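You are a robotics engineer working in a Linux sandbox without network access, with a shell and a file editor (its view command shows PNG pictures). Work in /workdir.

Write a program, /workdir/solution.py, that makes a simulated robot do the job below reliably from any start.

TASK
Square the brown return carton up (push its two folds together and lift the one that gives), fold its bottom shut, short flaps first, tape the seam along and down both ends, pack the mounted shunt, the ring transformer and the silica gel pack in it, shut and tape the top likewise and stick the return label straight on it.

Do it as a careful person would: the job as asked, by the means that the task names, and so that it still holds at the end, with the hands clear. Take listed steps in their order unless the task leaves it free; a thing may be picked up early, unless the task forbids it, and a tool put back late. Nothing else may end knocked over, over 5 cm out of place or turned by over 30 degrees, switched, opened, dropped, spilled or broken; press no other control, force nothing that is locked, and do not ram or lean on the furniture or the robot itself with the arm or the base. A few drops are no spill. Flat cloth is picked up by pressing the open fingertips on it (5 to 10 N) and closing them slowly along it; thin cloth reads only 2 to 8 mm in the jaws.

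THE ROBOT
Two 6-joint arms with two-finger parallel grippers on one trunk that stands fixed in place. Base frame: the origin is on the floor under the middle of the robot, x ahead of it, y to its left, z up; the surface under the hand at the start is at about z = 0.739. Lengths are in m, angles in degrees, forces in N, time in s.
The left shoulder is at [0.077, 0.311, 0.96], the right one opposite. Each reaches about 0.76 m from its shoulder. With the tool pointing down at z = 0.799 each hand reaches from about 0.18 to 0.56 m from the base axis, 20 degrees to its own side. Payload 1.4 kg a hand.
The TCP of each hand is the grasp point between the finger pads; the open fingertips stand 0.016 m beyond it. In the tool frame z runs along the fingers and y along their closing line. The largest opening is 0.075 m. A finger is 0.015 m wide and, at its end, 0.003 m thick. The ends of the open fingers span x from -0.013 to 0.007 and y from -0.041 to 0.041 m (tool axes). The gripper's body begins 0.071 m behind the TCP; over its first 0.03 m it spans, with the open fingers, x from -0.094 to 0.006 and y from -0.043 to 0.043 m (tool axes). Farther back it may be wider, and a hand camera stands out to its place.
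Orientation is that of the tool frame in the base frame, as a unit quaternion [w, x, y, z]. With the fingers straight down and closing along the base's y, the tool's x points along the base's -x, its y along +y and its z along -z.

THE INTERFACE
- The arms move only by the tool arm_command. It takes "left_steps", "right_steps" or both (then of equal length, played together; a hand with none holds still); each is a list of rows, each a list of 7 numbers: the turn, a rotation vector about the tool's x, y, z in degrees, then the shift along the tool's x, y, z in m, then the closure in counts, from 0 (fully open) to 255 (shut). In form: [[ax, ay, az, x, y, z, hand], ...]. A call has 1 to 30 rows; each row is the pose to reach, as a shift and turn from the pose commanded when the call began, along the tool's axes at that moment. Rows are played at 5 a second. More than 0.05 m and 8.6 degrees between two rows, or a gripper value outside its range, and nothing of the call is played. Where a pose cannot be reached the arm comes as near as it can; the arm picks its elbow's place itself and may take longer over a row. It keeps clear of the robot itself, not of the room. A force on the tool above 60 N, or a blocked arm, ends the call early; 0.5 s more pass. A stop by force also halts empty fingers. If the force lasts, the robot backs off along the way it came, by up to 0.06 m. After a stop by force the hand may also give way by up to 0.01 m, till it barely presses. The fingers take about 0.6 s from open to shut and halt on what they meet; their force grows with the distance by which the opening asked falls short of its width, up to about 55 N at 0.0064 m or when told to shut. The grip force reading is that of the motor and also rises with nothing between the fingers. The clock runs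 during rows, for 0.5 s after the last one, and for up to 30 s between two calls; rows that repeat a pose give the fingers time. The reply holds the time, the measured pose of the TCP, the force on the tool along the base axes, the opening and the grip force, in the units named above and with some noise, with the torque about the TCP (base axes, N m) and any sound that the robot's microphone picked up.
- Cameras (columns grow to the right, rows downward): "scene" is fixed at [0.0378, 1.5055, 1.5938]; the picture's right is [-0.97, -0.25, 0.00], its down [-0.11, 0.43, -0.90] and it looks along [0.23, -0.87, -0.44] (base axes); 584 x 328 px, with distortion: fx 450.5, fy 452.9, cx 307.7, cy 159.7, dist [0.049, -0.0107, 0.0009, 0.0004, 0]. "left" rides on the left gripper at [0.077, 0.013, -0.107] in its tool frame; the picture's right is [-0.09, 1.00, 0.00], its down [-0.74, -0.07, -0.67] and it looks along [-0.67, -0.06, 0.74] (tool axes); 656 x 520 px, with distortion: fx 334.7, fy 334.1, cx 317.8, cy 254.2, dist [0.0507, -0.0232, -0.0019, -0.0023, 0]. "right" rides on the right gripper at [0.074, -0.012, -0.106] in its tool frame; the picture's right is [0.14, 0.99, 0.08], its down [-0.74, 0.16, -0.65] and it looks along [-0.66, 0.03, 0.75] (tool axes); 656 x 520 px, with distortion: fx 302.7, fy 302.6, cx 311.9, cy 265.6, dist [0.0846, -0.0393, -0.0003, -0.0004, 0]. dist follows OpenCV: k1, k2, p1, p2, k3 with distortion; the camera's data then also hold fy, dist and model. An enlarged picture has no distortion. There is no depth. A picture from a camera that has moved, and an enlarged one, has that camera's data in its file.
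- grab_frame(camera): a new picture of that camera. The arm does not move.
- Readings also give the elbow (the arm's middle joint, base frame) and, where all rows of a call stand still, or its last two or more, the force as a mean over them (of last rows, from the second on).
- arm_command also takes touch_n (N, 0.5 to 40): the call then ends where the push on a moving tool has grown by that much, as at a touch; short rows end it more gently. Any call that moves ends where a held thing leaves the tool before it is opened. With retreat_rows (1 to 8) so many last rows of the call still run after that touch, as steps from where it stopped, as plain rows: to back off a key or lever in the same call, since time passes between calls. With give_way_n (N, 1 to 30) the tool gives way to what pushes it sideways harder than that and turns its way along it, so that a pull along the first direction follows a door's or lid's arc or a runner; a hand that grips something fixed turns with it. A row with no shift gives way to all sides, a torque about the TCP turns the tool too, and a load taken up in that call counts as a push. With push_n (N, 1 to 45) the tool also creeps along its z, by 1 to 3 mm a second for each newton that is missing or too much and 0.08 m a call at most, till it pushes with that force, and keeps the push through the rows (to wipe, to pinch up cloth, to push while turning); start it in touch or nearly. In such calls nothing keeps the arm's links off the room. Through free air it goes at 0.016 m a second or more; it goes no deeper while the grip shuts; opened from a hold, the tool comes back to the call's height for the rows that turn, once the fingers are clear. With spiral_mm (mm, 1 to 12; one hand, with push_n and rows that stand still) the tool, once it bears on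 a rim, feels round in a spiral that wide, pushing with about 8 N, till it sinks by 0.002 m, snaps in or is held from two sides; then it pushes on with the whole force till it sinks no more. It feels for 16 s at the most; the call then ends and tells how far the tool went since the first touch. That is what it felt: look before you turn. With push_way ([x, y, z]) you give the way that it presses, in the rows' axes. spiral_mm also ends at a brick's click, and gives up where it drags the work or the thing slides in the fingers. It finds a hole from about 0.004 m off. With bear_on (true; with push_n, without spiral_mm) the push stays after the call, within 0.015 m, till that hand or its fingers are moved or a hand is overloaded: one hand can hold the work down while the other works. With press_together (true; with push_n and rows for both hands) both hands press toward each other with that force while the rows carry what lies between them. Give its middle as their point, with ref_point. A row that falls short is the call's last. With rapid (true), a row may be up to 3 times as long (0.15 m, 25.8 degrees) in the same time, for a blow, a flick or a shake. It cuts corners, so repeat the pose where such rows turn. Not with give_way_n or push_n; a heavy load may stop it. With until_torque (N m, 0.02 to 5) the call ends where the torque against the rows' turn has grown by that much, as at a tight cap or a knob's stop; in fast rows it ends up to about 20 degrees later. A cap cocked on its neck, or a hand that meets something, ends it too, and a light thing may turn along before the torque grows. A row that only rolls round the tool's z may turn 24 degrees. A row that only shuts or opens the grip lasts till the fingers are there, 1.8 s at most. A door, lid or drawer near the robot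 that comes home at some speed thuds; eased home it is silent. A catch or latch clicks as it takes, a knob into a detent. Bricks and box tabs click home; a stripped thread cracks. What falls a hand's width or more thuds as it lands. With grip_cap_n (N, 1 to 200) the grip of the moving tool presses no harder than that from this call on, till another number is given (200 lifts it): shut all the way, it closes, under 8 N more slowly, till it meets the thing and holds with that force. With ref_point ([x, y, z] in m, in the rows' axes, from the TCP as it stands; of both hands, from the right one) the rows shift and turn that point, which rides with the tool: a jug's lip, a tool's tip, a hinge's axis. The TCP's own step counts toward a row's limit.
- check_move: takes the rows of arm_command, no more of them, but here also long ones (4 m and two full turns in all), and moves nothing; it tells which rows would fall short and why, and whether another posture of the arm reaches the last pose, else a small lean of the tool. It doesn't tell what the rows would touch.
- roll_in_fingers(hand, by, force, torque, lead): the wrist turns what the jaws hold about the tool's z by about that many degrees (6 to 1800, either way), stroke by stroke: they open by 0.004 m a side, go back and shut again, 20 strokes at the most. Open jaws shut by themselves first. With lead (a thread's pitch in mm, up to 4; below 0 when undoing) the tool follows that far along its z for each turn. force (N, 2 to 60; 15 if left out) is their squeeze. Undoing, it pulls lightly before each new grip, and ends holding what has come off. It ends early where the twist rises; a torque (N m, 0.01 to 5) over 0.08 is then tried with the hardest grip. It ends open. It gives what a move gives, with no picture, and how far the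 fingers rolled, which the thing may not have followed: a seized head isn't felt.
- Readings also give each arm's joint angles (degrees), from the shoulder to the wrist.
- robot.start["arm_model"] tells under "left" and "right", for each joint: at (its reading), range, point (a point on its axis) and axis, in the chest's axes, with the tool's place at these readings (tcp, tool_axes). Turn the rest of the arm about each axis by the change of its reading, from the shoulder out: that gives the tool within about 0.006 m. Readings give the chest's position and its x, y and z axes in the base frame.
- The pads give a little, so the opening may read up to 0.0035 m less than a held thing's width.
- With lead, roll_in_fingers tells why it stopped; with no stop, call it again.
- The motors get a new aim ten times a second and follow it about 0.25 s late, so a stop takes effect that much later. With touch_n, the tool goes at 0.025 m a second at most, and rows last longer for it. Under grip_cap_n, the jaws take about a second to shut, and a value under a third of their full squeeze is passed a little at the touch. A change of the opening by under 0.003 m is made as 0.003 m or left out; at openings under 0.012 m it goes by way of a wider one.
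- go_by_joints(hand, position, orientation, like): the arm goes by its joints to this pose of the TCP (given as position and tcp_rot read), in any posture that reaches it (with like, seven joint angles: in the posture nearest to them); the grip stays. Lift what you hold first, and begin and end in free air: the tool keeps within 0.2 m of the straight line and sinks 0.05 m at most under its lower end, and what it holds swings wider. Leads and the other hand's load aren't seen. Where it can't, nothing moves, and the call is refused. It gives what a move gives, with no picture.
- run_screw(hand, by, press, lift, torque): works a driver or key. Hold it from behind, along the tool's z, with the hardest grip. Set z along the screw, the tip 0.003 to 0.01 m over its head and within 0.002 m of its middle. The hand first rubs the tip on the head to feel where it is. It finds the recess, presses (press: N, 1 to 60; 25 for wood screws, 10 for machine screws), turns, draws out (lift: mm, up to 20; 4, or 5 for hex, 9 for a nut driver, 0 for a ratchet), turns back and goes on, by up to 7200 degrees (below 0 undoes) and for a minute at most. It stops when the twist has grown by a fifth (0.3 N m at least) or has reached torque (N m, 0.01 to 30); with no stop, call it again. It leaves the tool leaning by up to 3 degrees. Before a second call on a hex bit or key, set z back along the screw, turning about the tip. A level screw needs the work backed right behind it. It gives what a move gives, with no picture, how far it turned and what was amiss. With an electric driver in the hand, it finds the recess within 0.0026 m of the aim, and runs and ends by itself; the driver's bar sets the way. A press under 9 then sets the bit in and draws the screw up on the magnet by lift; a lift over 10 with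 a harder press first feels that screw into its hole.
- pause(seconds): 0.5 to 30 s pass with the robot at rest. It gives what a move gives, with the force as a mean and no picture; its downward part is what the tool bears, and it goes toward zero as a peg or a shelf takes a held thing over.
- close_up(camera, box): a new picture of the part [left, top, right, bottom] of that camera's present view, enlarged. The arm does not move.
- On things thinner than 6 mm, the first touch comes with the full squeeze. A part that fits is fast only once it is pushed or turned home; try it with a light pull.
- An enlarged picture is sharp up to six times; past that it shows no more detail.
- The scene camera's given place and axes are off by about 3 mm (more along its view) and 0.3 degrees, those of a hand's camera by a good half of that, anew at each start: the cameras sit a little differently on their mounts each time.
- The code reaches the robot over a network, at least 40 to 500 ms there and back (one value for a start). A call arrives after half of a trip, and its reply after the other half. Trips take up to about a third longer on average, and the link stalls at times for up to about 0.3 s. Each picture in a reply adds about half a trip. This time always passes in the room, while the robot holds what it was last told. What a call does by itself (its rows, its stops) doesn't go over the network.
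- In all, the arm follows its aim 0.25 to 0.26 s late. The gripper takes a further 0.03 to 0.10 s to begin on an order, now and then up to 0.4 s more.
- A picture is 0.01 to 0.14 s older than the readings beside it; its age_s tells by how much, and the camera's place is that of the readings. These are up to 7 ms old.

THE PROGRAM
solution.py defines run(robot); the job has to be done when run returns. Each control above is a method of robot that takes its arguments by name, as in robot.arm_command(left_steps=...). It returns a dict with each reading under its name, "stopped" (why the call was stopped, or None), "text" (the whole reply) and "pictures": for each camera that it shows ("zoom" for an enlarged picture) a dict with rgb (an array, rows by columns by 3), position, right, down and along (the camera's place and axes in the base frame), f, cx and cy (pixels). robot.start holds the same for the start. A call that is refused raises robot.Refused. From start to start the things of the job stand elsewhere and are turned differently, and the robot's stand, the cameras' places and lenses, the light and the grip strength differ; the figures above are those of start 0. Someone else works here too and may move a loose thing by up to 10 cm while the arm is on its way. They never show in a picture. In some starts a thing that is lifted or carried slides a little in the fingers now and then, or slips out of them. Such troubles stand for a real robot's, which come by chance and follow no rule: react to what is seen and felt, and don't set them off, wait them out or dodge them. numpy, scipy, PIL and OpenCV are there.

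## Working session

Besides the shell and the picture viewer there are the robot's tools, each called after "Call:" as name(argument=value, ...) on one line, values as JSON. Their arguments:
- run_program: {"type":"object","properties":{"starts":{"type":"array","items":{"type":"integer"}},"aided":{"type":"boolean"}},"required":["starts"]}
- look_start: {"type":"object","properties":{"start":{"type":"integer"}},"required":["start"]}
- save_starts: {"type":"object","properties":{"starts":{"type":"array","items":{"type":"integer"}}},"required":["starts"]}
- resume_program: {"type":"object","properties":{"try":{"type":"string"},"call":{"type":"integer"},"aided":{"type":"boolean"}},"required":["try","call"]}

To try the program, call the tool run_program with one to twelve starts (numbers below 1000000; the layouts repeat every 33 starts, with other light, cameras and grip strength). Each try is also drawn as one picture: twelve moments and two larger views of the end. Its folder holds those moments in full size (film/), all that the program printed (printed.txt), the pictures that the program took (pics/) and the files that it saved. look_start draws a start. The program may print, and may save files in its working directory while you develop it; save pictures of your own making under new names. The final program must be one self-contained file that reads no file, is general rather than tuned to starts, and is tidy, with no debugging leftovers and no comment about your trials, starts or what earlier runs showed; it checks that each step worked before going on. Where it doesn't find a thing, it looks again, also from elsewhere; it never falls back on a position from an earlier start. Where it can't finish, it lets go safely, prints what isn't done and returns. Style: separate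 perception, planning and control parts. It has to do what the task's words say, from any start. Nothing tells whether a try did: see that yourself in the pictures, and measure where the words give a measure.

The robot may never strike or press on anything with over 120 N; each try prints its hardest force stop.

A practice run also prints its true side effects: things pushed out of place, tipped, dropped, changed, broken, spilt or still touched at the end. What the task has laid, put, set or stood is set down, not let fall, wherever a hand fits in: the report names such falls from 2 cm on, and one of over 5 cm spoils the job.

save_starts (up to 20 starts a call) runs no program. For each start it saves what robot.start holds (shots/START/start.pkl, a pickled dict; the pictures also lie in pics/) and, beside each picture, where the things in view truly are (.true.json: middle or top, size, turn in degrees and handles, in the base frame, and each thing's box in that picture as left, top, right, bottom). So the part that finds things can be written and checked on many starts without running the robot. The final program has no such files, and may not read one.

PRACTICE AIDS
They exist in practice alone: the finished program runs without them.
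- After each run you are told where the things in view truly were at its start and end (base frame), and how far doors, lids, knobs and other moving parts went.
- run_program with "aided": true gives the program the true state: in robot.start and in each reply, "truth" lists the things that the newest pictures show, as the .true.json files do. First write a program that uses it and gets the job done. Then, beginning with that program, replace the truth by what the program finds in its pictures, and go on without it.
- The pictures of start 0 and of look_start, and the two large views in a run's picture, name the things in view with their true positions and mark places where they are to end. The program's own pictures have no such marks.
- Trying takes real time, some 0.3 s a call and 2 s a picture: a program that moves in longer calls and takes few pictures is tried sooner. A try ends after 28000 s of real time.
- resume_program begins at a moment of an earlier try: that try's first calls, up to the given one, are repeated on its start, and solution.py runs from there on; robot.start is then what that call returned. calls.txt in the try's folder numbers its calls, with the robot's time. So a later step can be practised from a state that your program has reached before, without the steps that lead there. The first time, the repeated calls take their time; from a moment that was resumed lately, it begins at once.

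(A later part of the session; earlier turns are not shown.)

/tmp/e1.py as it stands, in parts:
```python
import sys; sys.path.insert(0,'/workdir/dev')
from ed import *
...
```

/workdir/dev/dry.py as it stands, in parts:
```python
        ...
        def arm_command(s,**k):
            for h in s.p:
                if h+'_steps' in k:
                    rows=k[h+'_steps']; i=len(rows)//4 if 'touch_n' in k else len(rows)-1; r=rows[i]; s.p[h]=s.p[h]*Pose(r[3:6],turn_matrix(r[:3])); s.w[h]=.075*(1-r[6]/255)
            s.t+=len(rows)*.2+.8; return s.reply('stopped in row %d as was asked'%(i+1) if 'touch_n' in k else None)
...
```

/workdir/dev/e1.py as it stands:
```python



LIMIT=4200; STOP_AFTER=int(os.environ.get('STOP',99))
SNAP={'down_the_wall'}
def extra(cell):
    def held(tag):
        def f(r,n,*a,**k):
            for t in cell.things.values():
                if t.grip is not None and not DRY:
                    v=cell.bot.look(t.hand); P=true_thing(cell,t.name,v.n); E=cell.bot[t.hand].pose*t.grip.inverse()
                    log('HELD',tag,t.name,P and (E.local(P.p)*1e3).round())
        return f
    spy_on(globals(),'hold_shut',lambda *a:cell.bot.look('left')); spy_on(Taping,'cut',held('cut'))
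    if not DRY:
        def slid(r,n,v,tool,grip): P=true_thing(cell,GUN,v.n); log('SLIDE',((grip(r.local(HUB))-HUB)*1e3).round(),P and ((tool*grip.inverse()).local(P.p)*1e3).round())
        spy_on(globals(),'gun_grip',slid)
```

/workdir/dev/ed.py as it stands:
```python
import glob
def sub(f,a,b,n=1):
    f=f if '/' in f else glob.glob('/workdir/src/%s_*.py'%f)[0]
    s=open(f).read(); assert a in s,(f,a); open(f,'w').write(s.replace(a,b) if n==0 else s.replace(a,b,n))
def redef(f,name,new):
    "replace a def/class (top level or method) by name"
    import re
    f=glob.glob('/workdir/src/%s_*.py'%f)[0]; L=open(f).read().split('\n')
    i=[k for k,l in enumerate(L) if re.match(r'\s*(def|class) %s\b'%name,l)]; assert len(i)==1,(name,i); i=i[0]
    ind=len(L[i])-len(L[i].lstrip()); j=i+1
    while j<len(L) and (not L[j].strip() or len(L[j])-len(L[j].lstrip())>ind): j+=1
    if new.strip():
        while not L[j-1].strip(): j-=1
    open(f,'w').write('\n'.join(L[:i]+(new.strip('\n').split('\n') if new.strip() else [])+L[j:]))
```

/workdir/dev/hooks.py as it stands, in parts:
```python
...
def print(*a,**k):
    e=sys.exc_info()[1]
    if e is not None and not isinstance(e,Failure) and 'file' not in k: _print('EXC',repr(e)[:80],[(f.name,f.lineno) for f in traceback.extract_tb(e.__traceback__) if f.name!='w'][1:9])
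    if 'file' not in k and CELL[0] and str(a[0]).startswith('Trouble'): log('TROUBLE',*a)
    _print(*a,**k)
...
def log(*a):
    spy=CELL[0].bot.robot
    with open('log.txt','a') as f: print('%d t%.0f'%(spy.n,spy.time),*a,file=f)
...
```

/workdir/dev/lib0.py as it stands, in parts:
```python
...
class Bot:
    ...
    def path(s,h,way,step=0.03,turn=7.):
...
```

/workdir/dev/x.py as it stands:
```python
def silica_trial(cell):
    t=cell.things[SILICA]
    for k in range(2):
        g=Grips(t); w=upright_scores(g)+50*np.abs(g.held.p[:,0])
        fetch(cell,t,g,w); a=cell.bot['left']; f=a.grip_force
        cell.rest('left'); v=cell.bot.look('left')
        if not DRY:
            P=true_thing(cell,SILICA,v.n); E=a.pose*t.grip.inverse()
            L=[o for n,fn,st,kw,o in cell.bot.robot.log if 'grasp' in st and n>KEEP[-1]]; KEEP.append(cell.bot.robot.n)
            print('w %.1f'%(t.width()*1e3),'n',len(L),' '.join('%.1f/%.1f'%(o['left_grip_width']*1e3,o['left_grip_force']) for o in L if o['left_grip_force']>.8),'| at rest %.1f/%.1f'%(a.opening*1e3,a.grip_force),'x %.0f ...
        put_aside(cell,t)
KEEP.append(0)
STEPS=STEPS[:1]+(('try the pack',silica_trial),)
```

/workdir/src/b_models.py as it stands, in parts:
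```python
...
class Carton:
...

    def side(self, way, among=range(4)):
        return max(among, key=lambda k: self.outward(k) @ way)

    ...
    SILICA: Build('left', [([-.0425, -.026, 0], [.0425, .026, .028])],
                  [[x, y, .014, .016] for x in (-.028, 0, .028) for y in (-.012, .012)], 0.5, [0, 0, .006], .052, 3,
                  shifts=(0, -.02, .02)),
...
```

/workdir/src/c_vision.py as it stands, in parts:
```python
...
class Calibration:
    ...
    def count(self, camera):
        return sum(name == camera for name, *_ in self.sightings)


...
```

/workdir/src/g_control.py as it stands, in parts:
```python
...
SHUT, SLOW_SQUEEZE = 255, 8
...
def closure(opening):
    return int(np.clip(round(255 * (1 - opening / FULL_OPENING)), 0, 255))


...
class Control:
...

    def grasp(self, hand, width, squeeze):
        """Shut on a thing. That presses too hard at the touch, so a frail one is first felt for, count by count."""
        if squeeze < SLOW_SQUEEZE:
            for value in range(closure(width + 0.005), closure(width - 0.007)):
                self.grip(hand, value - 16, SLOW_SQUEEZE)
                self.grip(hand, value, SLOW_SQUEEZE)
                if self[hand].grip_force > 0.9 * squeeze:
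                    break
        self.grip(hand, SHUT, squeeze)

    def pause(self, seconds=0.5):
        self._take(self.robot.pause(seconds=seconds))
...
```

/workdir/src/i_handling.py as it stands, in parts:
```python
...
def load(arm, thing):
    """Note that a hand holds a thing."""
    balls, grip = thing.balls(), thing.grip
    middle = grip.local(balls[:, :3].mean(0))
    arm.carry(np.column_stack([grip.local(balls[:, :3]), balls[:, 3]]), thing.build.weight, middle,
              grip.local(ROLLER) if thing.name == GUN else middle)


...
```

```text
truly, parts that move: brown return carton left bottom flap turns from 90 (shut) to 0 (open) degrees: 0 at the start, 0 to 0 on the way, 0 at the end; brown return carton left top flap turns from 90 (shut) to 0 (open) degrees: 0 at the start, 0 to 0 on the way, 0 at the end; brown return carton front bottom flap turns from 90 (shut) to 0 (open) degrees: 0 at the start, 0 to 0 on the way, 0 at the end; brown return carton front top flap turns from 90 (shut) to 0 (open) degrees: 0 at the start, 0 to 0 on the way, 0 at the end; brown return carton left wall turns from 90 (shut) to 0 (open) degrees: 2 at the start, 2 to 2 on the way, 2 at the end; brown return carton back top flap turns from 90 (shut) to 0 (open) degrees: 0 at the start, 0 to 0 on the way, 0 at the end; brown return carton back bottom flap turns from 90 (shut) to 0 (open) degrees: 0 at the start, 0 to 0 on the way, 0 at the end; brown return carton back wall turns from 90 (shut) to 0 (open) degrees: 178 at the start, 178 to 178 on the way, 178 at the end
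w 54.0 n 28 55.4/1.5 55.0/2.8 55.0/2.7 55.0/3.0 | at rest 55.0/2.4 x 21 [-2.  1. 14.]
Trouble while trying to try the pack: a move was stopped: stopped in row 8 (left hand): the held thing left the tool; the commanded pose is now the measured one.
w 54.0 n 114 56.1/0.9 55.4/2.0 55.2/3.4 55.2/2.4 55.2/2.7 55.7/0.9 55.2/1.4 48.9/1.0 38.1/4.8 | at rest 38.1/4.8 x 21 [-4.  0. 14.]
w 54.0 n 84 37.9/5.8 37.9/5.8 | at rest 37.9/5.7 x 21 [-2. -0. 14.]
DONE
real 462 cpu 40

start 275: the program ran to its end; ended at 408 s after 223 calls; force stops 0; side effects: none; picture: runs/098_start275/film.png
truly, at the start (base frame, m): mounted shunt middle [0.533, 0.412, 0.755], turned -20.0 degrees; brown return carton inside top [0.483, 0.147, 0.819], turned -158.0 degrees; ring transformer middle [0.372, 0.331, 0.759], turned -128.0 degrees; silica gel pack middle [0.638, 0.33, 0.755], turned -95.0 degrees; return label middle [0.421, -0.411, 0.816], turned -123.0 degrees; brown return carton back bottom flap middle [0.328, 0.13, 0.752], turned to 0.0 degrees (shut 90.0, open 0.0); brown return carton right wall middle [0.331, 0.03, 0.745], turned to 2.0 degrees (shut 90.0, open 0.0); brown return carton right top flap middle [0.365, -0.053, 0.745], turned to -0.0 degrees (shut 90.0, open 0.0); brown return carton back wall middle [0.364, 0.044, 0.752], turned to 178.0 degrees (shut 90.0, open 0.0); brown return carton right bottom flap middle [0.297, 0.113, 0.745], turned to -0.0 degrees (shut 90.0, open 0.0); brown return carton back top flap middle [0.399, -0.043, 0.752], turned to 0.0 degrees (shut 90.0, open 0.0); brown return carton front bottom flap middle [0.466, 0.188, 0.743], turned to 0.0 degrees (shut 90.0, open 0.0); brown return carton left bottom flap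 middle [0.5, 0.197, 0.749], turned to 0.0 degrees (shut 90.0, open 0.0); brown return carton left wall middle [0.535, 0.114, 0.749], turned to 2.0 degrees (shut 90.0, open 0.0); red tape gun middle [0.42, -0.24, 0.77], turned -21.0 degrees; brown return carton front top flap middle [0.538, 0.014, 0.743], turned to 0.0 degrees (shut 90.0, open 0.0)
truly, at the end (base frame, m): mounted shunt middle [0.468, 0.438, 0.755], turned 12.0 degrees; brown return carton inside top [0.483, 0.147, 0.819], turned -158.0 degrees; ring transformer middle [0.372, 0.331, 0.759], turned -128.0 degrees; silica gel pack middle [0.513, 0.338, 0.755], turned 42.0 degrees; return label middle [0.421, -0.411, 0.816], turned -123.0 degrees; brown return carton left bottom flap middle [0.5, 0.197, 0.749], turned to 0.0 degrees (shut 90.0, open 0.0); brown return carton front bottom flap middle [0.466, 0.188, 0.743], turned to 0.0 degrees (shut 90.0, open 0.0); label feeder middle [0.443, -0.425, 0.778], turned -123.0 degrees; brown return carton left wall middle [0.535, 0.114, 0.749], turned to 2.0 degrees (shut 90.0, open 0.0); red tape gun middle [0.42, -0.24, 0.77], turned -21.0 degrees; brown return carton back bottom flap middle [0.328, 0.13, 0.752], turned to 0.0 degrees (shut 90.0, open 0.0); brown return carton right bottom flap middle [0.297, 0.113, 0.745], turned to -0.0 degrees (shut 90.0, open 0.0); brown return carton left top flap middle [0.569, 0.031, 0.749], turned to 0.0 degrees (shut 90.0, open 0.0); brown return carton back wall middle [0.364, 0.044, 0.752], turned to 178.0 degrees (shut 90.0, open 0.0); brown return carton front top flap middle [0.538, 0.014, 0.743], turned to 0.0 degrees (shut 90.0, open 0.0); brown return carton back top flap middle [0.399, -0.043, 0.752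], turned to 0.0 degrees (shut 90.0, open 0.0)
truly, parts that move: brown return carton back bottom flap turns from 90 (shut) to 0 (open) degrees: 0 at the start, 0 to 0 on the way, 0 at the end; brown return carton right wall turns from 90 (shut) to 0 (open) degrees: 2 at the start, 2 to 2 on the way, 2 at the end; brown return carton right top flap turns from 90 (shut) to 0 (open) degrees: -0 at the start, -0 to -0 on the way, -0 at the end; brown return carton back wall turns from 90 (shut) to 0 (open) degrees: 178 at the start, 178 to 178 on the way, 178 at the end; brown return carton right bottom flap turns from 90 (shut) to 0 (open) degrees: -0 at the start, -0 to -0 on the way, -0 at the end; brown return carton back top flap turns from 90 (shut) to 0 (open) degrees: 0 at the start, 0 to 0 on the way, 0 at the end; brown return carton front bottom flap turns from 90 (shut) to 0 (open) degrees: 0 at the start, 0 to 0 on the way, 0 at the end; brown return carton left bottom flap turns from 90 (shut) to 0 (open) degrees: 0 at the start, 0 to 0 on the way, 0 at the end
w 49.1 n 49 35.5/35.3 47.4/4.2 47.4/4.6 47.4/4.4 | at rest 47.4/4.7 x -21 [-4. -4. 16.]
w 49.1 n 48 47.4/4.5 47.4/5.2 47.4/5.4 | at rest 47.4/4.5 x -21 [-3. -3. 13.]
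DONE
real 383 cpu 41

start 285: the program ran to its end; ended at 355 s after 185 calls; force stops 0; side effects: none; picture: runs/098_start285/film.png
truly, at the start (base frame, m): brown return carton middle [0.49, 0.09, 0.751], turned -118.0 degrees; mounted shunt middle [0.477, 0.356, 0.764], turned 151.0 degrees; brown return carton inside top [0.446, 0.113, 0.827], turned -118.0 degrees; ring transformer middle [0.376, 0.284, 0.766], turned 3.0 degrees; silica gel pack middle [0.693, 0.295, 0.763], turned 164.0 degrees; return label middle [0.369, -0.491, 0.824], turned -72.0 degrees; brown return carton right bottom flap middle [0.325, -0.032, 0.753], turned to -0.0 degrees (shut 90.0, open 0.0); brown return carton back bottom flap middle [0.337, 0.001, 0.76], turned to 0.0 degrees (shut 90.0, open 0.0); brown return carton right wall middle [0.404, -0.074, 0.753], turned to 2.0 degrees (shut 90.0, open 0.0); brown return carton back wall middle [0.42, -0.043, 0.76], turned to 178.0 degrees (shut 90.0, open 0.0); brown return carton left bottom flap middle [0.427, 0.163, 0.757], turned to 0.0 degrees (shut 90.0, open 0.0); brown return carton front bottom flap middle [0.407, 0.134, 0.751], turned to 0.0 degrees (shut 90.0, open 0.0); brown return carton back top flap middle [0.504, -0.086, 0.76], turned to 0.0 degrees (shut 90.0, open 0.0); brown return carton left wall middle [0.506, 0.121, 0.757], turned to 2.0 degrees (shut 90.0, open 0.0); red tape gun middle [0.422, -0.303, 0.778], turned 8.0 degrees; brown return carton front top flap middle [0.573, 0.046, 0.751], turned to 0.0 degrees (shut 90.0, open 0.0)
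truly, at the end (base frame, m): brown return carton middle [0.49, 0.09, 0.751], turned -118.0 degrees; mounted shunt middle [0.477, 0.356, 0.764], turned 151.0 degrees; brown return carton inside top [0.446, 0.113, 0.827], turned -118.0 degrees; ring transformer middle [0.376, 0.284, 0.766], turned 3.0 degrees; silica gel pack middle [0.634, 0.308, 0.763], turned -176.0 degrees; return label middle [0.369, -0.491, 0.824], turned -72.0 degrees; label feeder middle [0.394, -0.483, 0.786], turned -72.0 degrees; brown return carton left wall middle [0.506, 0.121, 0.757], turned to 2.0 degrees (shut 90.0, open 0.0); brown return carton left top flap middle [0.586, 0.079, 0.757], turned to 0.0 degrees (shut 90.0, open 0.0); brown return carton left bottom flap middle [0.427, 0.163, 0.757], turned to 0.0 degrees (shut 90.0, open 0.0); red tape gun middle [0.422, -0.303, 0.778], turned 8.0 degrees; brown return carton front top flap middle [0.573, 0.046, 0.751], turned to 0.0 degrees (shut 90.0, open 0.0); brown return carton front bottom flap middle [0.407, 0.134, 0.751], turned to 0.0 degrees (shut 90.0, open 0.0); brown return carton back wall middle [0.42, -0.043, 0.76], turned to 178.0 degrees (shut 90.0, open 0.0); brown return carton back top flap middle [0.504, -0.086, 0.76], turned to 0.0 degrees (shut 90.0, open 0.0); brown return carton back bottom flap middle [0.337, 0.001, 0.76], turned to 0.0 degrees (shut 90.0, open 0.0)
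truly, parts that move: brown return carton right bottom flap turns from 90 (shut) to 0 (open) degrees: -0 at the start, -0 to -0 on the way, -0 at the end; brown return carton back bottom flap turns from 90 (shut) to 0 (open) degrees: 0 at the start, 0 to 0 on the way, 0 at the end; brown return carton right wall turns from 90 (shut) to 0 (open) degrees: 2 at the start, 2 to 2 on the way, 2 at the end; brown return carton back wall turns from 90 (shut) to 0 (open) degrees: 178 at the start, 178 to 178 on the way, 178 at the end; brown return carton left bottom flap turns from 90 (shut) to 0 (open) degrees: 0 at the start, 0 to 0 on the way, 0 at the end; brown return carton front bottom flap turns from 90 (shut) to 0 (open) degrees: 0 at the start, 0 to 0 on the way, 0 at the end; brown return carton back top flap turns from 90 (shut) to 0 (open) degrees: 0 at the start, 0 to 0 on the way, 0 at the end; brown return carton left wall turns from 90 (shut) to 0 (open) degrees: 2 at the start, 2 to 2 on the way, 2 at the end
w 53.7 n 50 55.4/3.5 55.4/3.2 55.4/3.3 55.6/1.9 55.2/4.0 55.2/4.2 55.2/3.7 | at rest 55.2/3.6 x 28 [ 0.  4. 14.]
w 53.7 n 22 55.4/2.9 55.4/2.2 55.4/2.6 | at rest 55.4/2.2 x 28 [ 6.  4. 13.]
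DONE
real 355 cpu 43

start 293: the program ran to its end; ended at 357 s after 180 calls; force stops 0; side effects: none; picture: runs/098_start293/film.png
truly, at the start (base frame, m): brown return carton middle [0.337, 0.128, 0.742], turned -64.0 degrees; mounted shunt middle [0.399, 0.391, 0.756], turned 96.0 degrees; brown return carton inside top [0.292, 0.107, 0.818], turned -64.0 degrees; ring transformer middle [0.516, 0.264, 0.759], turned 133.0 degrees; silica gel pack middle [0.442, 0.492, 0.755], turned 173.0 degrees; return label middle [0.641, -0.363, 0.815], turned -107.0 degrees; brown return carton back bottom flap middle [0.318, -0.048, 0.751], turned to 0.0 degrees (shut 90.0, open 0.0); brown return carton left wall middle [0.322, 0.16, 0.748], turned to 2.0 degrees (shut 90.0, open 0.0); brown return carton left top flap middle [0.403, 0.199, 0.748], turned to 0.0 degrees (shut 90.0, open 0.0); brown return carton back wall middle [0.402, -0.007, 0.751], turned to 178.0 degrees (shut 90.0, open 0.0); brown return carton front bottom flap middle [0.252, 0.087, 0.742], turned to 0.0 degrees (shut 90.0, open 0.0); brown return carton left bottom flap middle [0.241, 0.121, 0.748], turned to 0.0 degrees (shut 90.0, open 0.0); brown return carton front top flap middle [0.422, 0.169, 0.742], turned to 0.0 degrees (shut 90.0, open 0.0); brown return carton back top flap middle [0.487, 0.034, 0.751], turned to 0.0 degrees (shut 90.0, open 0.0); red tape gun middle [0.54, -0.171, 0.769], turned -5.0 degrees
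truly, at the end (base frame, m): brown return carton middle [0.337, 0.128, 0.742], turned -64.0 degrees; mounted shunt middle [0.399, 0.391, 0.756], turned 96.0 degrees; brown return carton inside top [0.292, 0.107, 0.818], turned -64.0 degrees; ring transformer middle [0.516, 0.264, 0.759], turned 133.0 degrees; silica gel pack middle [0.461, 0.498, 0.755], turned -52.0 degrees; return label middle [0.641, -0.363, 0.815], turned -107.0 degrees; label feeder middle [0.666, -0.37, 0.777], turned -107.0 degrees; red tape gun middle [0.54, -0.171, 0.769], turned -5.0 degrees; brown return carton left top flap middle [0.403, 0.199, 0.748], turned to 0.0 degrees (shut 90.0, open 0.0); brown return carton front top flap middle [0.422, 0.169, 0.742], turned to 0.0 degrees (shut 90.0, open 0.0); brown return carton left wall middle [0.322, 0.16, 0.748], turned to 2.0 degrees (shut 90.0, open 0.0); leaflet middle [0.753, 0.224, 0.873], turned -84.0 degrees; brown return carton right wall middle [0.417, -0.039, 0.744], turned to 2.0 degrees (shut 90.0, open 0.0); brown return carton right bottom flap middle [0.336, -0.078, 0.744], turned to -0.0 degrees (shut 90.0, open 0.0); brown return carton back wall middle [0.402, -0.007, 0.751], turned to 178.0 degrees (shut 90.0, open 0.0); brown return carton back top flap middle [0.487, 0.034, 0.751], turned to 0.0 degrees (shut 90.0, open 0.0)
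truly, parts that move: brown return carton back bottom flap turns from 90 (shut) to 0 (open) degrees: 0 at the start, 0 to 0 on the way, 0 at the end; brown return carton left wall turns from 90 (shut) to 0 (open) degrees: 2 at the start, 2 to 2 on the way, 2 at the end; brown return carton left top flap turns from 90 (shut) to 0 (open) degrees: 0 at the start, 0 to 0 on the way, 0 at the end; brown return carton back wall turns from 90 (shut) to 0 (open) degrees: 178 at the start, 178 to 178 on the way, 178 at the end; brown return carton front bottom flap turns from 90 (shut) to 0 (open) degrees: 0 at the start, 0 to 0 on the way, 0 at the end; brown return carton left bottom flap turns from 90 (shut) to 0 (open) degrees: 0 at the start, 0 to 0 on the way, 0 at the end; brown return carton front top flap turns from 90 (shut) to 0 (open) degrees: 0 at the start, 0 to 0 on the way, 0 at the end; brown return carton back top flap turns from 90 (shut) to 0 (open) degrees: 0 at the start, 0 to 0 on the way, 0 at the end
w 50.0 n 42 49.3/3.1 49.3/3.3 49.3/2.7 | at rest 49.3/3.2 x 19 [-1. -3. 15.]
w 50.0 n 46 48.8/4.3 48.8/4.8 48.8/4.7 | at rest 48.8/4.1 x 27 [ 5.  2. 15.]
DONE
real 339 cpu 35

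start 264: the program ran to its end; ended at 335 s after 173 calls; force stops 0; side effects: none; picture: runs/098_start264/film.png
truly, at the start (base frame, m): brown return carton middle [0.42, -0.001, 0.74], turned -33.0 degrees; mounted shunt middle [0.651, 0.199, 0.755], turned 91.0 degrees; brown return carton inside top [0.393, -0.042, 0.817], turned -33.0 degrees; ring transformer middle [0.551, 0.141, 0.758], turned -12.0 degrees; silica gel pack middle [0.438, 0.328, 0.753], turned 167.0 degrees; return label middle [0.482, -0.637, 0.814], turned -76.0 degrees; brown return carton left bottom flap middle [0.341, -0.057, 0.747], turned to 0.0 degrees (shut 90.0, open 0.0); brown return carton front bottom flap middle [0.368, -0.079, 0.74], turned to 0.0 degrees (shut 90.0, open 0.0); brown return carton left wall middle [0.391, 0.018, 0.747], turned to 2.0 degrees (shut 90.0, open 0.0); brown return carton back bottom flap middle [0.493, -0.162, 0.75], turned to 0.0 degrees (shut 90.0, open 0.0); brown return carton back wall middle [0.545, -0.083, 0.75], turned to 178.0 degrees (shut 90.0, open 0.0); brown return carton left top flap middle [0.44, 0.093, 0.747], turned to 0.0 degrees (shut 90.0, open 0.0); brown return carton front top flap middle [0.472, 0.077, 0.74], turned to 0.0 degrees (shut 90.0, open 0.0); brown return carton back top flap middle [0.597, -0.005, 0.75], turned to 0.0 degrees (shut 90.0, open 0.0); red tape gun middle [0.46, -0.397, 0.768], turned -5.0 degrees; brown return carton right top flap middle [0.624, -0.028, 0.743], turned to -0.0 degrees (shut 90.0, open 0.0)
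truly, at the end (base frame, m): brown return carton middle [0.42, -0.001, 0.74], turned -33.0 degrees; mounted shunt middle [0.651, 0.199, 0.755], turned 91.0 degrees; brown return carton inside top [0.393, -0.042, 0.817], turned -33.0 degrees; ring transformer middle [0.551, 0.141, 0.758], turned -12.0 degrees; silica gel pack middle [0.429, 0.339, 0.753], turned 112.0 degrees; return label middle [0.482, -0.637, 0.814], turned -76.0 degrees; label feeder middle [0.507, -0.631, 0.776], turned -76.0 degrees; brown return carton left top flap middle [0.44, 0.093, 0.747], turned to 0.0 degrees (shut 90.0, open 0.0); red tape gun middle [0.46, -0.397, 0.768], turned -5.0 degrees; brown return carton front top flap middle [0.472, 0.077, 0.74], turned to 0.0 degrees (shut 90.0, open 0.0); brown return carton left wall middle [0.391, 0.018, 0.747], turned to 2.0 degrees (shut 90.0, open 0.0); brown return carton back top flap middle [0.597, -0.005, 0.75], turned to 0.0 degrees (shut 90.0, open 0.0); brown return carton left bottom flap middle [0.341, -0.057, 0.747], turned to 0.0 degrees (shut 90.0, open 0.0)
truly, parts that move: brown return carton left bottom flap turns from 90 (shut) to 0 (open) degrees: 0 at the start, 0 to 0 on the way, 0 at the end; brown return carton front bottom flap turns from 90 (shut) to 0 (open) degrees: 0 at the start, 0 to 0 on the way, 0 at the end; brown return carton left wall turns from 90 (shut) to 0 (open) degrees: 2 at the start, 2 to 2 on the way, 2 at the end; brown return carton back bottom flap turns from 90 (shut) to 0 (open) degrees: 0 at the start, 0 to 0 on the way, 0 at the end; brown return carton back wall turns from 90 (shut) to 0 (open) degrees: 178 at the start, 178 to 178 on the way, 178 at the end; brown return carton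 left top flap turns from 90 (shut) to 0 (open) degrees: 0 at the start, 0 to 0 on the way, 0 at the end; brown return carton front top flap turns from 90 (shut) to 0 (open) degrees: 0 at the start, 0 to 0 on the way, 0 at the end; brown return carton back top flap turns from 90 (shut) to 0 (open) degrees: 0 at the start, 0 to 0 on the way, 0 at the end
w 51.6 n 40 51.0/1.8 51.0/5.0 51.0/5.5 51.0/5.0 | at rest 51.0/4.8 x 21 [-6.  5. 18.]
w 51.6 n 40 51.0/5.2 51.0/4.9 51.0/4.7 | at rest 51.0/5.2 x 21 [-3.  4. 16.]
DONE
real 309 cpu 35

start 265: the program ran to its end; ended at 436 s after 211 calls; force stops 0; side effects: none; picture: runs/098_start265/film.png
truly, at the start (base frame, m): brown return carton middle [0.495, 0.048, 0.751], turned -122.0 degrees; mounted shunt middle [0.495, 0.327, 0.765], turned -120.0 degrees; brown return carton inside top [0.453, 0.074, 0.827], turned -122.0 degrees; ring transformer middle [0.4, 0.363, 0.766], turned 31.0 degrees; silica gel pack middle [0.637, 0.355, 0.762], turned -104.0 degrees; brown return carton back bottom flap middle [0.336, -0.03, 0.76], turned to 0.0 degrees (shut 90.0, open 0.0); brown return carton right bottom flap middle [0.321, -0.062, 0.753], turned to -0.0 degrees (shut 90.0, open 0.0); brown return carton back wall middle [0.416, -0.079, 0.76], turned to 178.0 degrees (shut 90.0, open 0.0); brown return carton front bottom flap middle [0.415, 0.098, 0.751], turned to 0.0 degrees (shut 90.0, open 0.0); brown return carton back top flap middle [0.496, -0.129, 0.76], turned to 0.0 degrees (shut 90.0, open 0.0); brown return carton left bottom flap middle [0.437, 0.125, 0.757], turned to 0.0 degrees (shut 90.0, open 0.0); brown return carton left wall middle [0.513, 0.078, 0.757], turned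 to 2.0 degrees (shut 90.0, open 0.0); brown return carton front top flap middle [0.575, -0.001, 0.751], turned to 0.0 degrees (shut 90.0, open 0.0); brown return carton left top flap middle [0.59, 0.031, 0.757], turned to 0.0 degrees (shut 90.0, open 0.0); red tape gun middle [0.493, -0.31, 0.778], turned 38.0 degrees
truly, at the end (base frame, m): mounted shunt middle [0.426, 0.488, 0.765], turned 155.0 degrees; brown return carton inside top [0.453, 0.074, 0.827], turned -122.0 degrees; ring transformer middle [0.4, 0.363, 0.766], turned 31.0 degrees; silica gel pack middle [0.546, 0.316, 0.762], turned 110.0 degrees; return label middle [0.45, -0.472, 0.824], turned -136.0 degrees; label feeder middle [0.468, -0.491, 0.786], turned -136.0 degrees; brown return carton left bottom flap middle [0.437, 0.125, 0.757], turned to 0.0 degrees (shut 90.0, open 0.0); red tape gun middle [0.493, -0.31, 0.778], turned 38.0 degrees; brown return carton left wall middle [0.513, 0.078, 0.757], turned to 2.0 degrees (shut 90.0, open 0.0); brown return carton front bottom flap middle [0.415, 0.098, 0.751], turned to 0.0 degrees (shut 90.0, open 0.0); brown return carton left top flap middle [0.59, 0.031, 0.757], turned to 0.0 degrees (shut 90.0, open 0.0); brown return carton front top flap middle [0.575, -0.001, 0.751], turned to 0.0 degrees (shut 90.0, open 0.0); brown return carton back top flap middle [0.496, -0.129, 0.76], turned to 0.0 degrees (shut 90.0, open 0.0); brown return carton back wall middle [0.416, -0.079, 0.76], turned to 178.0 degrees (shut 90.0, open 0.0); brown return carton back bottom flap middle [0.336, -0.03, 0.76], turned to 0.0 degrees (shut 90.0, open 0.0)
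truly, parts that move: brown return carton back bottom flap turns from 90 (shut) to 0 (open) degrees: 0 at the start, 0 to 0 on the way, 0 at the end; brown return carton right bottom flap turns from 90 (shut) to 0 (open) degrees: -0 at the start, -0 to -0 on the way, -0 at the end; brown return carton back wall turns from 90 (shut) to 0 (open) degrees: 178 at the start, 178 to 178 on the way, 178 at the end; brown return carton front bottom flap turns from 90 (shut) to 0 (open) degrees: 0 at the start, 0 to 0 on the way, 0 at the end; brown return carton back top flap turns from 90 (shut) to 0 (open) degrees: 0 at the start, 0 to 0 on the way, 0 at the end; brown return carton left bottom flap turns from 90 (shut) to 0 (open) degrees: 0 at the start, 0 to 0 on the way, 0 at the end; brown return carton left wall turns from 90 (shut) to 0 (open) degrees: 2 at the start, 2 to 2 on the way, 2 at the end; brown return carton front top flap turns from 90 (shut) to 0 (open) degrees: 0 at the start, 0 to 0 on the way, 0 at the end
w 50.1 n 45 35.3/36.2 49.6/6.7 49.6/6.7 49.6/6.7 | at rest 49.6/7.3 x 21 [-2.  3. 14.]
w 50.1 n 36 49.8/2.1 49.8/3.2 49.8/3.3 49.8/2.8 | at rest 49.8/3.4 x 21 [-3.  3. 15.]
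DONE
real 402 cpu 42

start 266: the program ran to its end; ended at 314 s after 140 calls; force stops 0; side effects: none; picture: runs/098_start266/film.png
truly, at the start (base frame, m): brown return carton middle [0.445, 0.045, 0.744], turned -73.0 degrees; mounted shunt middle [0.462, 0.315, 0.758], turned 64.0 degrees; brown return carton inside top [0.397, 0.031, 0.82], turned -73.0 degrees; ring transformer middle [0.349, 0.304, 0.759], turned 77.0 degrees; silica gel pack middle [0.564, 0.262, 0.755], turned -129.0 degrees; return label middle [0.652, -0.476, 0.817], turned -81.0 degrees; brown return carton back bottom flap middle [0.398, -0.126, 0.753], turned to 0.0 degrees (shut 90.0, open 0.0); brown return carton front bottom flap middle [0.355, 0.018, 0.744], turned to 0.0 degrees (shut 90.0, open 0.0); brown return carton left bottom flap middle [0.349, 0.053, 0.75], turned to 0.0 degrees (shut 90.0, open 0.0); brown return carton left wall middle [0.435, 0.078, 0.75], turned to 2.0 degrees (shut 90.0, open 0.0); brown return carton left top flap middle [0.521, 0.104, 0.75], turned to 0.0 degrees (shut 90.0, open 0.0); brown return carton back wall middle [0.488, -0.099, 0.753], turned to 178.0 degrees (shut 90.0, open 0.0); brown return carton front top flap middle [0.535, 0.071, 0.744], turned to 0.0 degrees (shut 90.0, open 0.0); red tape gun middle [0.479, -0.32, 0.771], turned 48.0 degrees; brown return carton back top flap middle [0.578, -0.072, 0.753], turned to 0.0 degrees (shut 90.0, open 0.0)
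truly, at the end (base frame, m): brown return carton middle [0.445, 0.045, 0.744], turned -73.0 degrees; mounted shunt middle [0.462, 0.315, 0.758], turned 64.0 degrees; brown return carton inside top [0.397, 0.031, 0.82], turned -73.0 degrees; ring transformer middle [0.349, 0.304, 0.759], turned 77.0 degrees; silica gel pack middle [0.513, 0.438, 0.755], turned 150.0 degrees; return label middle [0.652, -0.476, 0.817], turned -81.0 degrees; label feeder middle [0.677, -0.472, 0.779], turned -81.0 degrees; red tape gun middle [0.479, -0.32, 0.771], turned 48.0 degrees; brown return carton left top flap middle [0.521, 0.104, 0.75], turned to 0.0 degrees (shut 90.0, open 0.0); brown return carton right bottom flap middle [0.411, -0.158, 0.746], turned to -0.0 degrees (shut 90.0, open 0.0); brown return carton left wall middle [0.435, 0.078, 0.75], turned to 2.0 degrees (shut 90.0, open 0.0); brown return carton front top flap middle [0.535, 0.071, 0.744], turned to 0.0 degrees (shut 90.0, open 0.0); brown return carton back wall middle [0.488, -0.099, 0.753], turned to 178.0 degrees (shut 90.0, open 0.0); brown return carton back bottom flap middle [0.398, -0.126, 0.753], turned to 0.0 degrees (shut 90.0, open 0.0); brown return carton back top flap middle [0.578, -0.072, 0.753], turned to 0.0 degrees (shut 90.0, open 0.0); brown return carton left bottom flap middle [0.349, 0.053, 0.75], turned to 0.0 degrees (shut 90.0, open 0.0)
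truly, parts that move: brown return carton back bottom flap turns from 90 (shut) to 0 (open) degrees: 0 at the start, 0 to 0 on the way, 0 at the end; brown return carton front bottom flap turns from 90 (shut) to 0 (open) degrees: 0 at the start, 0 to 0 on the way, 0 at the end; brown return carton left bottom flap turns from 90 (shut) to 0 (open) degrees: 0 at the start, 0 to 0 on the way, 0 at the end; brown return carton left wall turns from 90 (shut) to 0 (open) degrees: 2 at the start, 2 to 2 on the way, 2 at the end; brown return carton left top flap turns from 90 (shut) to 0 (open) degrees: 0 at the start, 0 to 0 on the way, 0 at the end; brown return carton back wall turns from 90 (shut) to 0 (open) degrees: 178 at the start, 178 to 178 on the way, 178 at the end; brown return carton front top flap turns from 90 (shut) to 0 (open) degrees: 0 at the start, 0 to 0 on the way, 0 at the end; brown return carton back top flap turns from 90 (shut) to 0 (open) degrees: 0 at the start, 0 to 0 on the way, 0 at the end
w 53.1 n 28 54.2/3.5 54.2/3.6 54.2/4.0 | at rest 54.2/3.7 x -23 [ 4. -2. 15.]
w 53.1 n 24 54.6/3.1 54.6/2.4 54.6/2.8 | at rest 54.6/2.9 x -21 [ 5. -2. 16.]
DONE
real 293 cpu 34

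start 267: the program ran to its end; ended at 439 s after 208 calls; force stops 0; side effects: none; picture: runs/098_start267/film.png
truly, at the start (base frame, m): brown return carton middle [0.505, 0.269, 0.744], turned -86.0 degrees; mounted shunt middle [0.402, 0.467, 0.758], turned 83.0 degrees; brown return carton inside top [0.456, 0.266, 0.82], turned -86.0 degrees; ring transformer middle [0.269, 0.488, 0.761], turned 110.0 degrees; silica gel pack middle [0.557, 0.468, 0.756], turned 89.0 degrees; return label middle [0.609, -0.329, 0.817], turned -83.0 degrees; brown return carton right bottom flap middle [0.427, 0.079, 0.746], turned to -0.0 degrees (shut 90.0, open 0.0); brown return carton back bottom flap middle [0.421, 0.114, 0.753], turned to 0.0 degrees (shut 90.0, open 0.0); brown return carton left bottom flap middle [0.413, 0.298, 0.75], turned to 0.0 degrees (shut 90.0, open 0.0); brown return carton front bottom flap middle [0.412, 0.263, 0.744], turned to 0.0 degrees (shut 90.0, open 0.0); brown return carton back wall middle [0.515, 0.12, 0.753], turned to 178.0 degrees (shut 90.0, open 0.0); brown return carton left wall middle [0.503, 0.304, 0.75], turned to 2.0 degrees (shut 90.0, open 0.0); red tape gun middle [0.495, -0.192, 0.771], turned 34.0 degrees; brown return carton back top flap middle [0.608, 0.126, 0.753], turned to 0.0 degrees (shut 90.0, open 0.0); brown return carton left top flap middle [0.593, 0.31, 0.75], turned to 0.0 degrees (shut 90.0, open 0.0); brown return carton front top flap middle [0.599, 0.275, 0.744], turned to 0.0 degrees (shut 90.0, open 0.0)
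truly, at the end (base frame, m): brown return carton middle [0.505, 0.269, 0.744], turned -86.0 degrees; mounted shunt middle [0.402, 0.467, 0.758], turned 83.0 degrees; brown return carton inside top [0.456, 0.266, 0.82], turned -86.0 degrees; ring transformer middle [0.269, 0.488, 0.761], turned 110.0 degrees; silica gel pack middle [0.566, 0.476, 0.756], turned 7.0 degrees; return label middle [0.609, -0.329, 0.817], turned -83.0 degrees; brown return carton left top flap middle [0.593, 0.31, 0.75], turned to 0.0 degrees (shut 90.0, open 0.0); brown return carton left wall middle [0.503, 0.304, 0.75], turned to 2.0 degrees (shut 90.0, open 0.0); label feeder middle [0.635, -0.326, 0.779], turned -83.0 degrees; brown return carton front top flap middle [0.599, 0.275, 0.744], turned to 0.0 degrees (shut 90.0, open 0.0); brown return carton left bottom flap middle [0.413, 0.298, 0.75], turned to 0.0 degrees (shut 90.0, open 0.0); red tape gun middle [0.495, -0.192, 0.771], turned 34.0 degrees; brown return carton front bottom flap middle [0.412, 0.263, 0.744], turned to 0.0 degrees (shut 90.0, open 0.0); brown return carton back top flap middle [0.608, 0.126, 0.753], turned to 0.0 degrees (shut 90.0, open 0.0); brown return carton back wall middle [0.515, 0.12, 0.753], turned to 178.0 degrees (shut 90.0, open 0.0); brown return carton back bottom flap middle [0.421, 0.114, 0.753], turned to 0.0 degrees (shut 90.0, open 0.0)
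truly, parts that move: brown return carton right bottom flap turns from 90 (shut) to 0 (open) degrees: -0 at the start, -0 to -0 on the way, -0 at the end; brown return carton back bottom flap turns from 90 (shut) to 0 (open) degrees: 0 at the start, 0 to 0 on the way, 0 at the end; brown return carton left bottom flap turns from 90 (shut) to 0 (open) degrees: 0 at the start, 0 to 0 on the way, 0 at the end; brown return carton front bottom flap turns from 90 (shut) to 0 (open) degrees: 0 at the start, 0 to 0 on the way, 0 at the end; brown return carton back wall turns from 90 (shut) to 0 (open) degrees: 178 at the start, 178 to 178 on the way, 178 at the end; brown return carton left wall turns from 90 (shut) to 0 (open) degrees: 2 at the start, 2 to 2 on the way, 2 at the end; brown return carton back top flap turns from 90 (shut) to 0 (open) degrees: 0 at the start, 0 to 0 on the way, 0 at the end; brown return carton left top flap turns from 90 (shut) to 0 (open) degrees: 0 at the start, 0 to 0 on the way, 0 at the end
w 51.5 n 52 49.3/1.1 49.0/4.3 49.0/3.9 49.0/4.2 | at rest 49.0/4.5 x -26 [-3. -2. 20.]
w 51.5 n 54 49.0/3.3 49.0/3.4 49.0/3.5 | at rest 49.0/3.5 x -26 [-6. -2. 14.]
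DONE
real 381 cpu 44
```

```bash
cd /workdir; python3 - <<'EOF'
import pickle
L=pickle.load(open('runs/098_start218/log.pkl','rb'))
out=[]
for n,f,st,kw,o in L:
    if n>60 and f!='grab_frame' and ('grasp' in st or o.get('heard') or o.get('stopped')):
        v=kw['left_steps'][-1][6] if 'left_steps' in kw else 'p'
        if o['left_grip_width']<.0565 or o.get('heard'): out.append('%d:%s %.1f/%.1f%s'%(n,v,o['left_grip_width']*1e3,o['left_grip_force'],' !!'+str(o.get('heard')) if o.get('heard') else ''))
print(' | '.join(out[:110]))
EOF
grep -E "silica|NOTE|STOP" runs/098_start218/log.txt | cut -c1-140
```

```text
83:60 56.1/0.1 | 85:61 56.1/0.0 | 91:64 55.4/1.5 | 95:66 55.0/2.8 | 96:255 55.0/2.7 | 97:p 55.0/3.0 | 127:61 56.1/0.9 | 133:64 55.4/2.0 | 139:67 55.2/3.4 | 140:255 55.2/2.4 | 141:p 55.2/2.7 | 142:255 36.5/0.2 | 182:63 55.7/0.9 | 186:65 55.2/1.4 | 190:67 56.1/0.0 | 192:68 55.4/0.1 !!crack | 194:69 55.4/0.1 | 196:70 53.3/0.1 | 198:71 54.5/0.0 | 200:72 55.4/0.0 | 202:73 52.4/0.1 | 204:74 52.4/0.1 | 206:75 53.3/0.1 | 208:76 53.3/0.2 | 210:77 51.4/0.1 | 211:62 56.4/0.2 | 212:78 52.4/0.2 | 213:63 56.4/0.1 | 214:79 53.3/0.0 | 215:64 56.4/0.0 | 216:80 50.4/0.1 | 217:65 55.4/0.1 | 218:81 52.4/0.1 | 219:66 55.4/0.0 | 220:82 52.4/0.0 | 221:67 55.4/0.1 | 222:83 49.4/0.0 | 223:68 55.4/0.1 | 224:84 49.7/0.0 | 225:69 54.7/0.1 | 226:85 50.7/0.1 | 227:70 54.7/0.1 | 228:86 48.9/1.0 | 229:71 53.8/0.1 | 230:87 50.8/0.1 | 231:72 53.8/0.0 | 232:88 50.8/0.1 | 233:73 53.8/0.0 | 234:89 49.8/0.1 | 235:74 52.8/0.1 | 236:90 48.9/0.0 | 237:75 52.8/0.1 | 238:91 48.9/0.2 | 239:76 52.8/0.1 | 240:92 48.9/0.1 | 241:77 52.8/0.1 | 242:93 46.8/0.0 | 243:78 51.8/0.1 | 244:94 48.9/0.1 | 245:255 38.2/0.1 | 246:p 38.1/4.8 | 291:69 53.5/0.1 | 293:70 53.5/0.0 | 295:71 55.4/0.0 | 297:72 55.4/0.0 | 299:73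 52.5/0.0 | 301:74 54.5/0.0 | 303:75 54.5/0.1 | 305:76 51.5/0.0 | 307:77 51.5/0.1 | 309:78 52.5/0.1 | 311:79 53.5/0.1 | 313:80 52.5/0.1 | 314:65 55.4/0.0 | 315:81 52.5/0.1 | 316:66 55.4/0.3 | 317:82 52.5/0.0 | 318:67 55.4/0.0 | 319:83 49.7/0.0 | 320:68 54.7/0.0 | 321:84 50.7/0.0 | 322:69 54.7/0.0 | 323:85 51.7/0.0 | 324:70 54.7/0.0 | 325:86 48.7/0.0 | 326:71 53.8/0.1 | 327:87 50.7/0.0 | 328:72 53.8/0.0 | 329:88 50.7/0.1 | 330:73 53.8/0.0 | 331:89 47.7/0.2 | 332:74 53.8/0.0 | 333:90 47.7/0.0 | 334:75 52.6/0.0 | 335:91 49.7/0.0 | 336:76 52.6/0.0 | 337:92 49.7/0.2 | 338:77 52.6/0.0 | 339:93 47.0/0.1 | 340:78 51.9/0.1 | 341:94 49.0/0.2 | 342:255 37.9/5.8 | 343:p 37.9/5.8
60 t152 FIND silica gel pack [49, 51] [0.389 0.48 ] 117 m 1.00 v 1.00 s 1.03 ERR [-5.  6.] 0.2
62 t158 FIND silica gel pack [62] [0.388 0.48 ] -63 m 1.00 v 1.00 s 1.04 ERR [-6.  5.] 0.1
63 t160 >pick silica gel pack
66 t167 GLANCE silica gel pack [66] [0.388 0.479] -62 m 0.99 v 1.00 s 1.05 ERR [-6.  4.] 1.3
100 t217 PARK silica gel pack [0.397 0.482] 133
100 t217 >put silica gel pack
101 t221 >set_down silica gel pack
105 t229 >pick silica gel pack
107 t230 GLANCE silica gel pack [107] [0.398 0.482] 131 m 0.97 v 1.00 s 1.05 ERR [-3.  4.] -0.2
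142 t278 STOP stopped in row 8 (left hand): the held thing left the tool; the commanded pose is now the measured one
154 t295 FIND silica gel pack [154] [0.402 0.485] 130 m 0.99 v 1.00 s 1.02 ERR [-2.  6.] -0.8
158 t303 >pick silica gel pack
161 t309 GLANCE silica gel pack [161] [0.401 0.484] 130 m 0.97 v 1.00 s 1.06 ERR [-3.  6.] -0.4
192 t352 NOTE heard crack
249 t429 PARK silica gel pack [0.397 0.482] -77
249 t429 >put silica gel pack
250 t434 >set_down silica gel pack
254 t441 >pick silica gel pack
257 t444 GLANCE silica gel pack [257] [0.395 0.485] -77 m 0.95 v 1.00 s 1.00 ERR [-6.  5.] 0.1
346 t565 PARK silica gel pack [0.397 0.482] 148
346 t565 >put silica gel pack
347 t569 >set_down silica gel pack
```

```bash
cd /workdir && cat > solution.py <<'EOF'
def run(robot):
    out = []
    def grip(v, n, **k):
        r = robot.arm_command(left_steps=[[0.0] * 6 + [v]] * n, **k)
        if 'crack' in r['text']:
            out.append('!CRACK')
        return r
    for cap, back in ((200, 24), (200, 11), (200, 40), (8, 11), (8, 21), (8, 31)):
        out.clear()
        for v in range(56, 82):
            grip(v - back, 3, grip_cap_n=cap)
            out.append('%.1f' % (grip(v, 3)['left_grip_width'] * 1e3 - 75 + 75 * v / 255))
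        print('air', cap, back, ' '.join(out))
    for cycle in range(12):
        out.clear()
        back = (24, 11)[cycle % 2]
        grip(10 + cycle, 3, grip_cap_n=200)
        for v in range(84 + cycle % 3, 104):
            grip(v - back, 3)
            a = grip(v, 3)
            if a['left_grip_force'] > 0.5:
                out.append('%d:%.1f/%.1f' % (v, a['left_grip_width'] * 1e3, a['left_grip_force']))
            if a['left_grip_force'] > 2.7:
                break
        print(back, ' '.join(out))
        if '!CRACK' in out:
            break
EOF
```

```text
(no output)
```

Call:
resume_program(try="091_start327", call=489)

```text
start 327: the program ran to its end; ended at 1991 s after 518 calls; force stops 0; side effects: ret gel is still touched; picture: runs/099_start327/film.png
truly, at the start (base frame, m): brown return carton middle [0.405, 0.128, 0.743], turned -91.0 degrees; mounted shunt middle [0.519, 0.299, 0.757], turned -19.0 degrees; brown return carton inside top [0.355, 0.129, 0.82], turned -91.0 degrees; ring transformer middle [0.303, 0.291, 0.759], turned -113.0 degrees; silica gel pack middle [0.621, 0.395, 0.755], turned 84.0 degrees; return label middle [0.628, -0.374, 0.817], turned -86.0 degrees; brown return carton back bottom flap middle [0.309, -0.021, 0.752], turned to 0.0 degrees (shut 90.0, open 0.0); brown return carton right bottom flap middle [0.312, -0.056, 0.746], turned to -0.0 degrees (shut 90.0, open 0.0); brown return carton left bottom flap middle [0.316, 0.164, 0.75], turned to 0.0 degrees (shut 90.0, open 0.0); brown return carton back wall middle [0.403, -0.022, 0.752], turned to 178.0 degrees (shut 90.0, open 0.0); brown return carton front bottom flap middle [0.311, 0.129, 0.743], turned to 0.0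 degrees (shut 90.0, open 0.0); brown return carton left wall middle [0.406, 0.163, 0.75], turned to 2.0 degrees (shut 90.0, open 0.0); brown return carton back top flap middle [0.497, -0.023, 0.752], turned to 0.0 degrees (shut 90.0, open 0.0); brown return carton left top flap middle [0.496, 0.162, 0.75], turned to 0.0 degrees (shut 90.0, open 0.0); brown return carton front top flap middle [0.499, 0.127, 0.743], turned to 0.0 degrees (shut 90.0, open 0.0); red tape gun middle [0.408, -0.283, 0.771], turned 18.0 degrees
truly, at the end (base frame, m): brown return carton middle [0.479, -0.015, 0.799], turned -129.0 degrees; silica gel pack middle [0.539, 0.364, 0.755], turned 88.0 degrees; brown return carton right top flap middle [0.348, -0.057, 0.889], turned to 1.2 degrees (shut 90.0, open 0.0); brown return carton left wall middle [0.487, 0.117, 0.799], turned to 87.5 degrees (shut 90.0, open 0.0); brown return carton front top flap middle [0.479, -0.015, 0.893], turned to 0.3 degrees (shut 90.0, open 0.0); brown return carton left top flap middle [0.487, 0.118, 0.889], turned to -0.1 degrees (shut 90.0, open 0.0); brown return carton left bottom flap middle [0.464, 0.087, 0.747], turned to 90.0 degrees (shut 90.0, open 0.0); brown return carton right wall middle [0.347, -0.057, 0.799], turned to 87.5 degrees (shut 90.0, open 0.0); brown return carton back top flap middle [0.355, 0.075, 0.893], turned to 0.1 degrees (shut 90.0, open 0.0); leaflet middle [0.733, 0.086, 0.874], turned -86.0 degrees; brown return carton back wall middle [0.355, 0.075, 0.799], turned to 92.5 degrees (shut 90.0, open 0.0); brown return carton back bottom flap middle [0.385, 0.052, 0.744], turned to 90.3 degrees (shut 90.0, open 0.0); red tape gun middle [0.33, -0.339, 0.771], turned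 -77.0 degrees; brown return carton front bottom flap middle [0.449, 0.008, 0.744], turned to 90.3 degrees (shut 90.0, open 0.0)
truly, parts that move: brown return carton back bottom flap turns from 90 (shut) to 0 (open) degrees: 0 at the start, 0 to 90.3 on the way, 90.3 at the end; brown return carton right bottom flap turns from 90 (shut) to 0 (open) degrees: -0 at the start, -0 to -0 on the way, -0 at the end; brown return carton left bottom flap turns from 90 (shut) to 0 (open) degrees: 0 at the start, 0 to 90 on the way, 90 at the end; brown return carton back wall turns from 90 (shut) to 0 (open) degrees: 178 at the start, 92.5 to 178 on the way, 92.5 at the end; brown return carton front bottom flap turns from 90 (shut) to 0 (open) degrees: 0 at the start, 0 to 90.3 on the way, 90.3 at the end; brown return carton left wall turns from 90 (shut) to 0 (open) degrees: 2 at the start, 2 to 87.5 on the way, 87.5 at the end; brown return carton back top flap turns from 90 (shut) to 0 (open) degrees: 0 at the start, 0 to 0.1 on the way, 0.1 at the end; brown return carton left top flap turns from 90 (shut) to 0 (open) degrees: 0 at the start, -0.1 to 0 on the way, -0.1 at the end
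air 200 24 0.6 -0.2 0.1 0.4 -0.4 -0.1 0.2 -0.5 -0.2 0.1 0.4 -0.4 -0.1 0.2 -0.4 -0.1 0.2 0.5 -0.2 0.1 0.4 -0.3 0.0 0.3 -0.6 -0.3
air 200 11 -0.5 -0.2 0.1 0.4 -0.4 -0.1 0.2 -0.5 -0.2 0.1 0.4 -0.4 -0.1 0.2 -0.4 -0.1 0.2 0.5 -0.2 0.1 0.4 -0.3 0.0 0.3 -0.6 -0.3
air 200 40 -0.5 -0.2 0.1 0.4 -0.4 -0.1 0.2 -0.5 -0.2 0.1 0.4 -0.4 -0.1 0.2 -0.4 -0.1 0.2 0.5 -0.2 0.1 0.4 -0.3 0.0 0.3 -0.6 -0.3
air 8 11 0.6 0.9 0.1 0.4 0.6 0.9 1.2 1.5 -1.3 -1.0 0.4 -0.4 -0.1 0.2 0.5 -0.1 0.2 0.5 0.8 1.1 0.4 0.6 0.0 0.3 -0.6 -1.2
air 8 21 -0.5 -0.2 0.2 0.5 -0.2 -0.9 0.6 1.8 0.0 -0.6 0.6 0.6 -0.1 -0.7 1.3 0.4 1.9 0.3 -0.4 -0.1 0.2 1.2 0.3 -0.3 0.2 0.7
air 8 31 -0.5 1.7 -1.1 0.9 0.2 1.0 -0.6 -0.3 0.0 0.3 0.1 0.4 0.3 0.6 0.1 -0.5 -0.0 -0.7 0.6 -0.1 -0.7 -0.5 -0.2 0.1 0.9 0.3
24 92:48.1/1.8 93:47.1/8.9
11 90:48.3/0.8 91:48.5/1.2 92:47.1/8.6
24 92:47.1/8.7
11 92:47.1/8.7
24 90:48.3/0.6 91:48.5/0.8 92:47.1/8.8
11 90:48.3/0.7 91:48.5/0.7 92:47.1/8.8
24 90:48.3/0.6 92:47.1/9.7
11 90:48.3/0.8 92:47.1/8.6
24 90:48.3/0.8 92:47.1/9.1
11 90:48.3/0.9 92:47.1/8.5
24 90:48.3/0.9 92:47.1/8.8
11 90:48.3/0.6 91:48.5/0.8 92:47.1/8.1
```

```bash
cd /workdir && cat > /tmp/e.py <<'EOF'
import sys; sys.path.insert(0,'/workdir/dev')
from ed import *
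redef('g','grasp','''
    def grasp(self, hand, width, squeeze):
        """Shut on a thing. That presses too hard at the touch for a frail one, which is felt for count by count."""
        if squeeze < SLOW_SQUEEZE:
            for value in range(closure(width + 0.005), closure(width - 0.007)):
                self.grip(hand, value - 12)
                self.grip(hand, value)
                if self[hand].grip_force > squeeze:
                    return
        self.grip(hand, SHUT, squeeze)
''')
sub('b','[0, 0, .006], .052, 3,','[0, 0, .006], .052, 2.5,')
sub('/workdir/dev/x.py','range(2)','range(4)')
EOF
python3 /tmp/e.py; python3 dev/unused.py | head -2; dev/build.sh dev/hooks.py dev/e1.py dev/x.py
```

```text
unused ['run']
3245 lines; >120: 0 >130: 0 max 120
built
```

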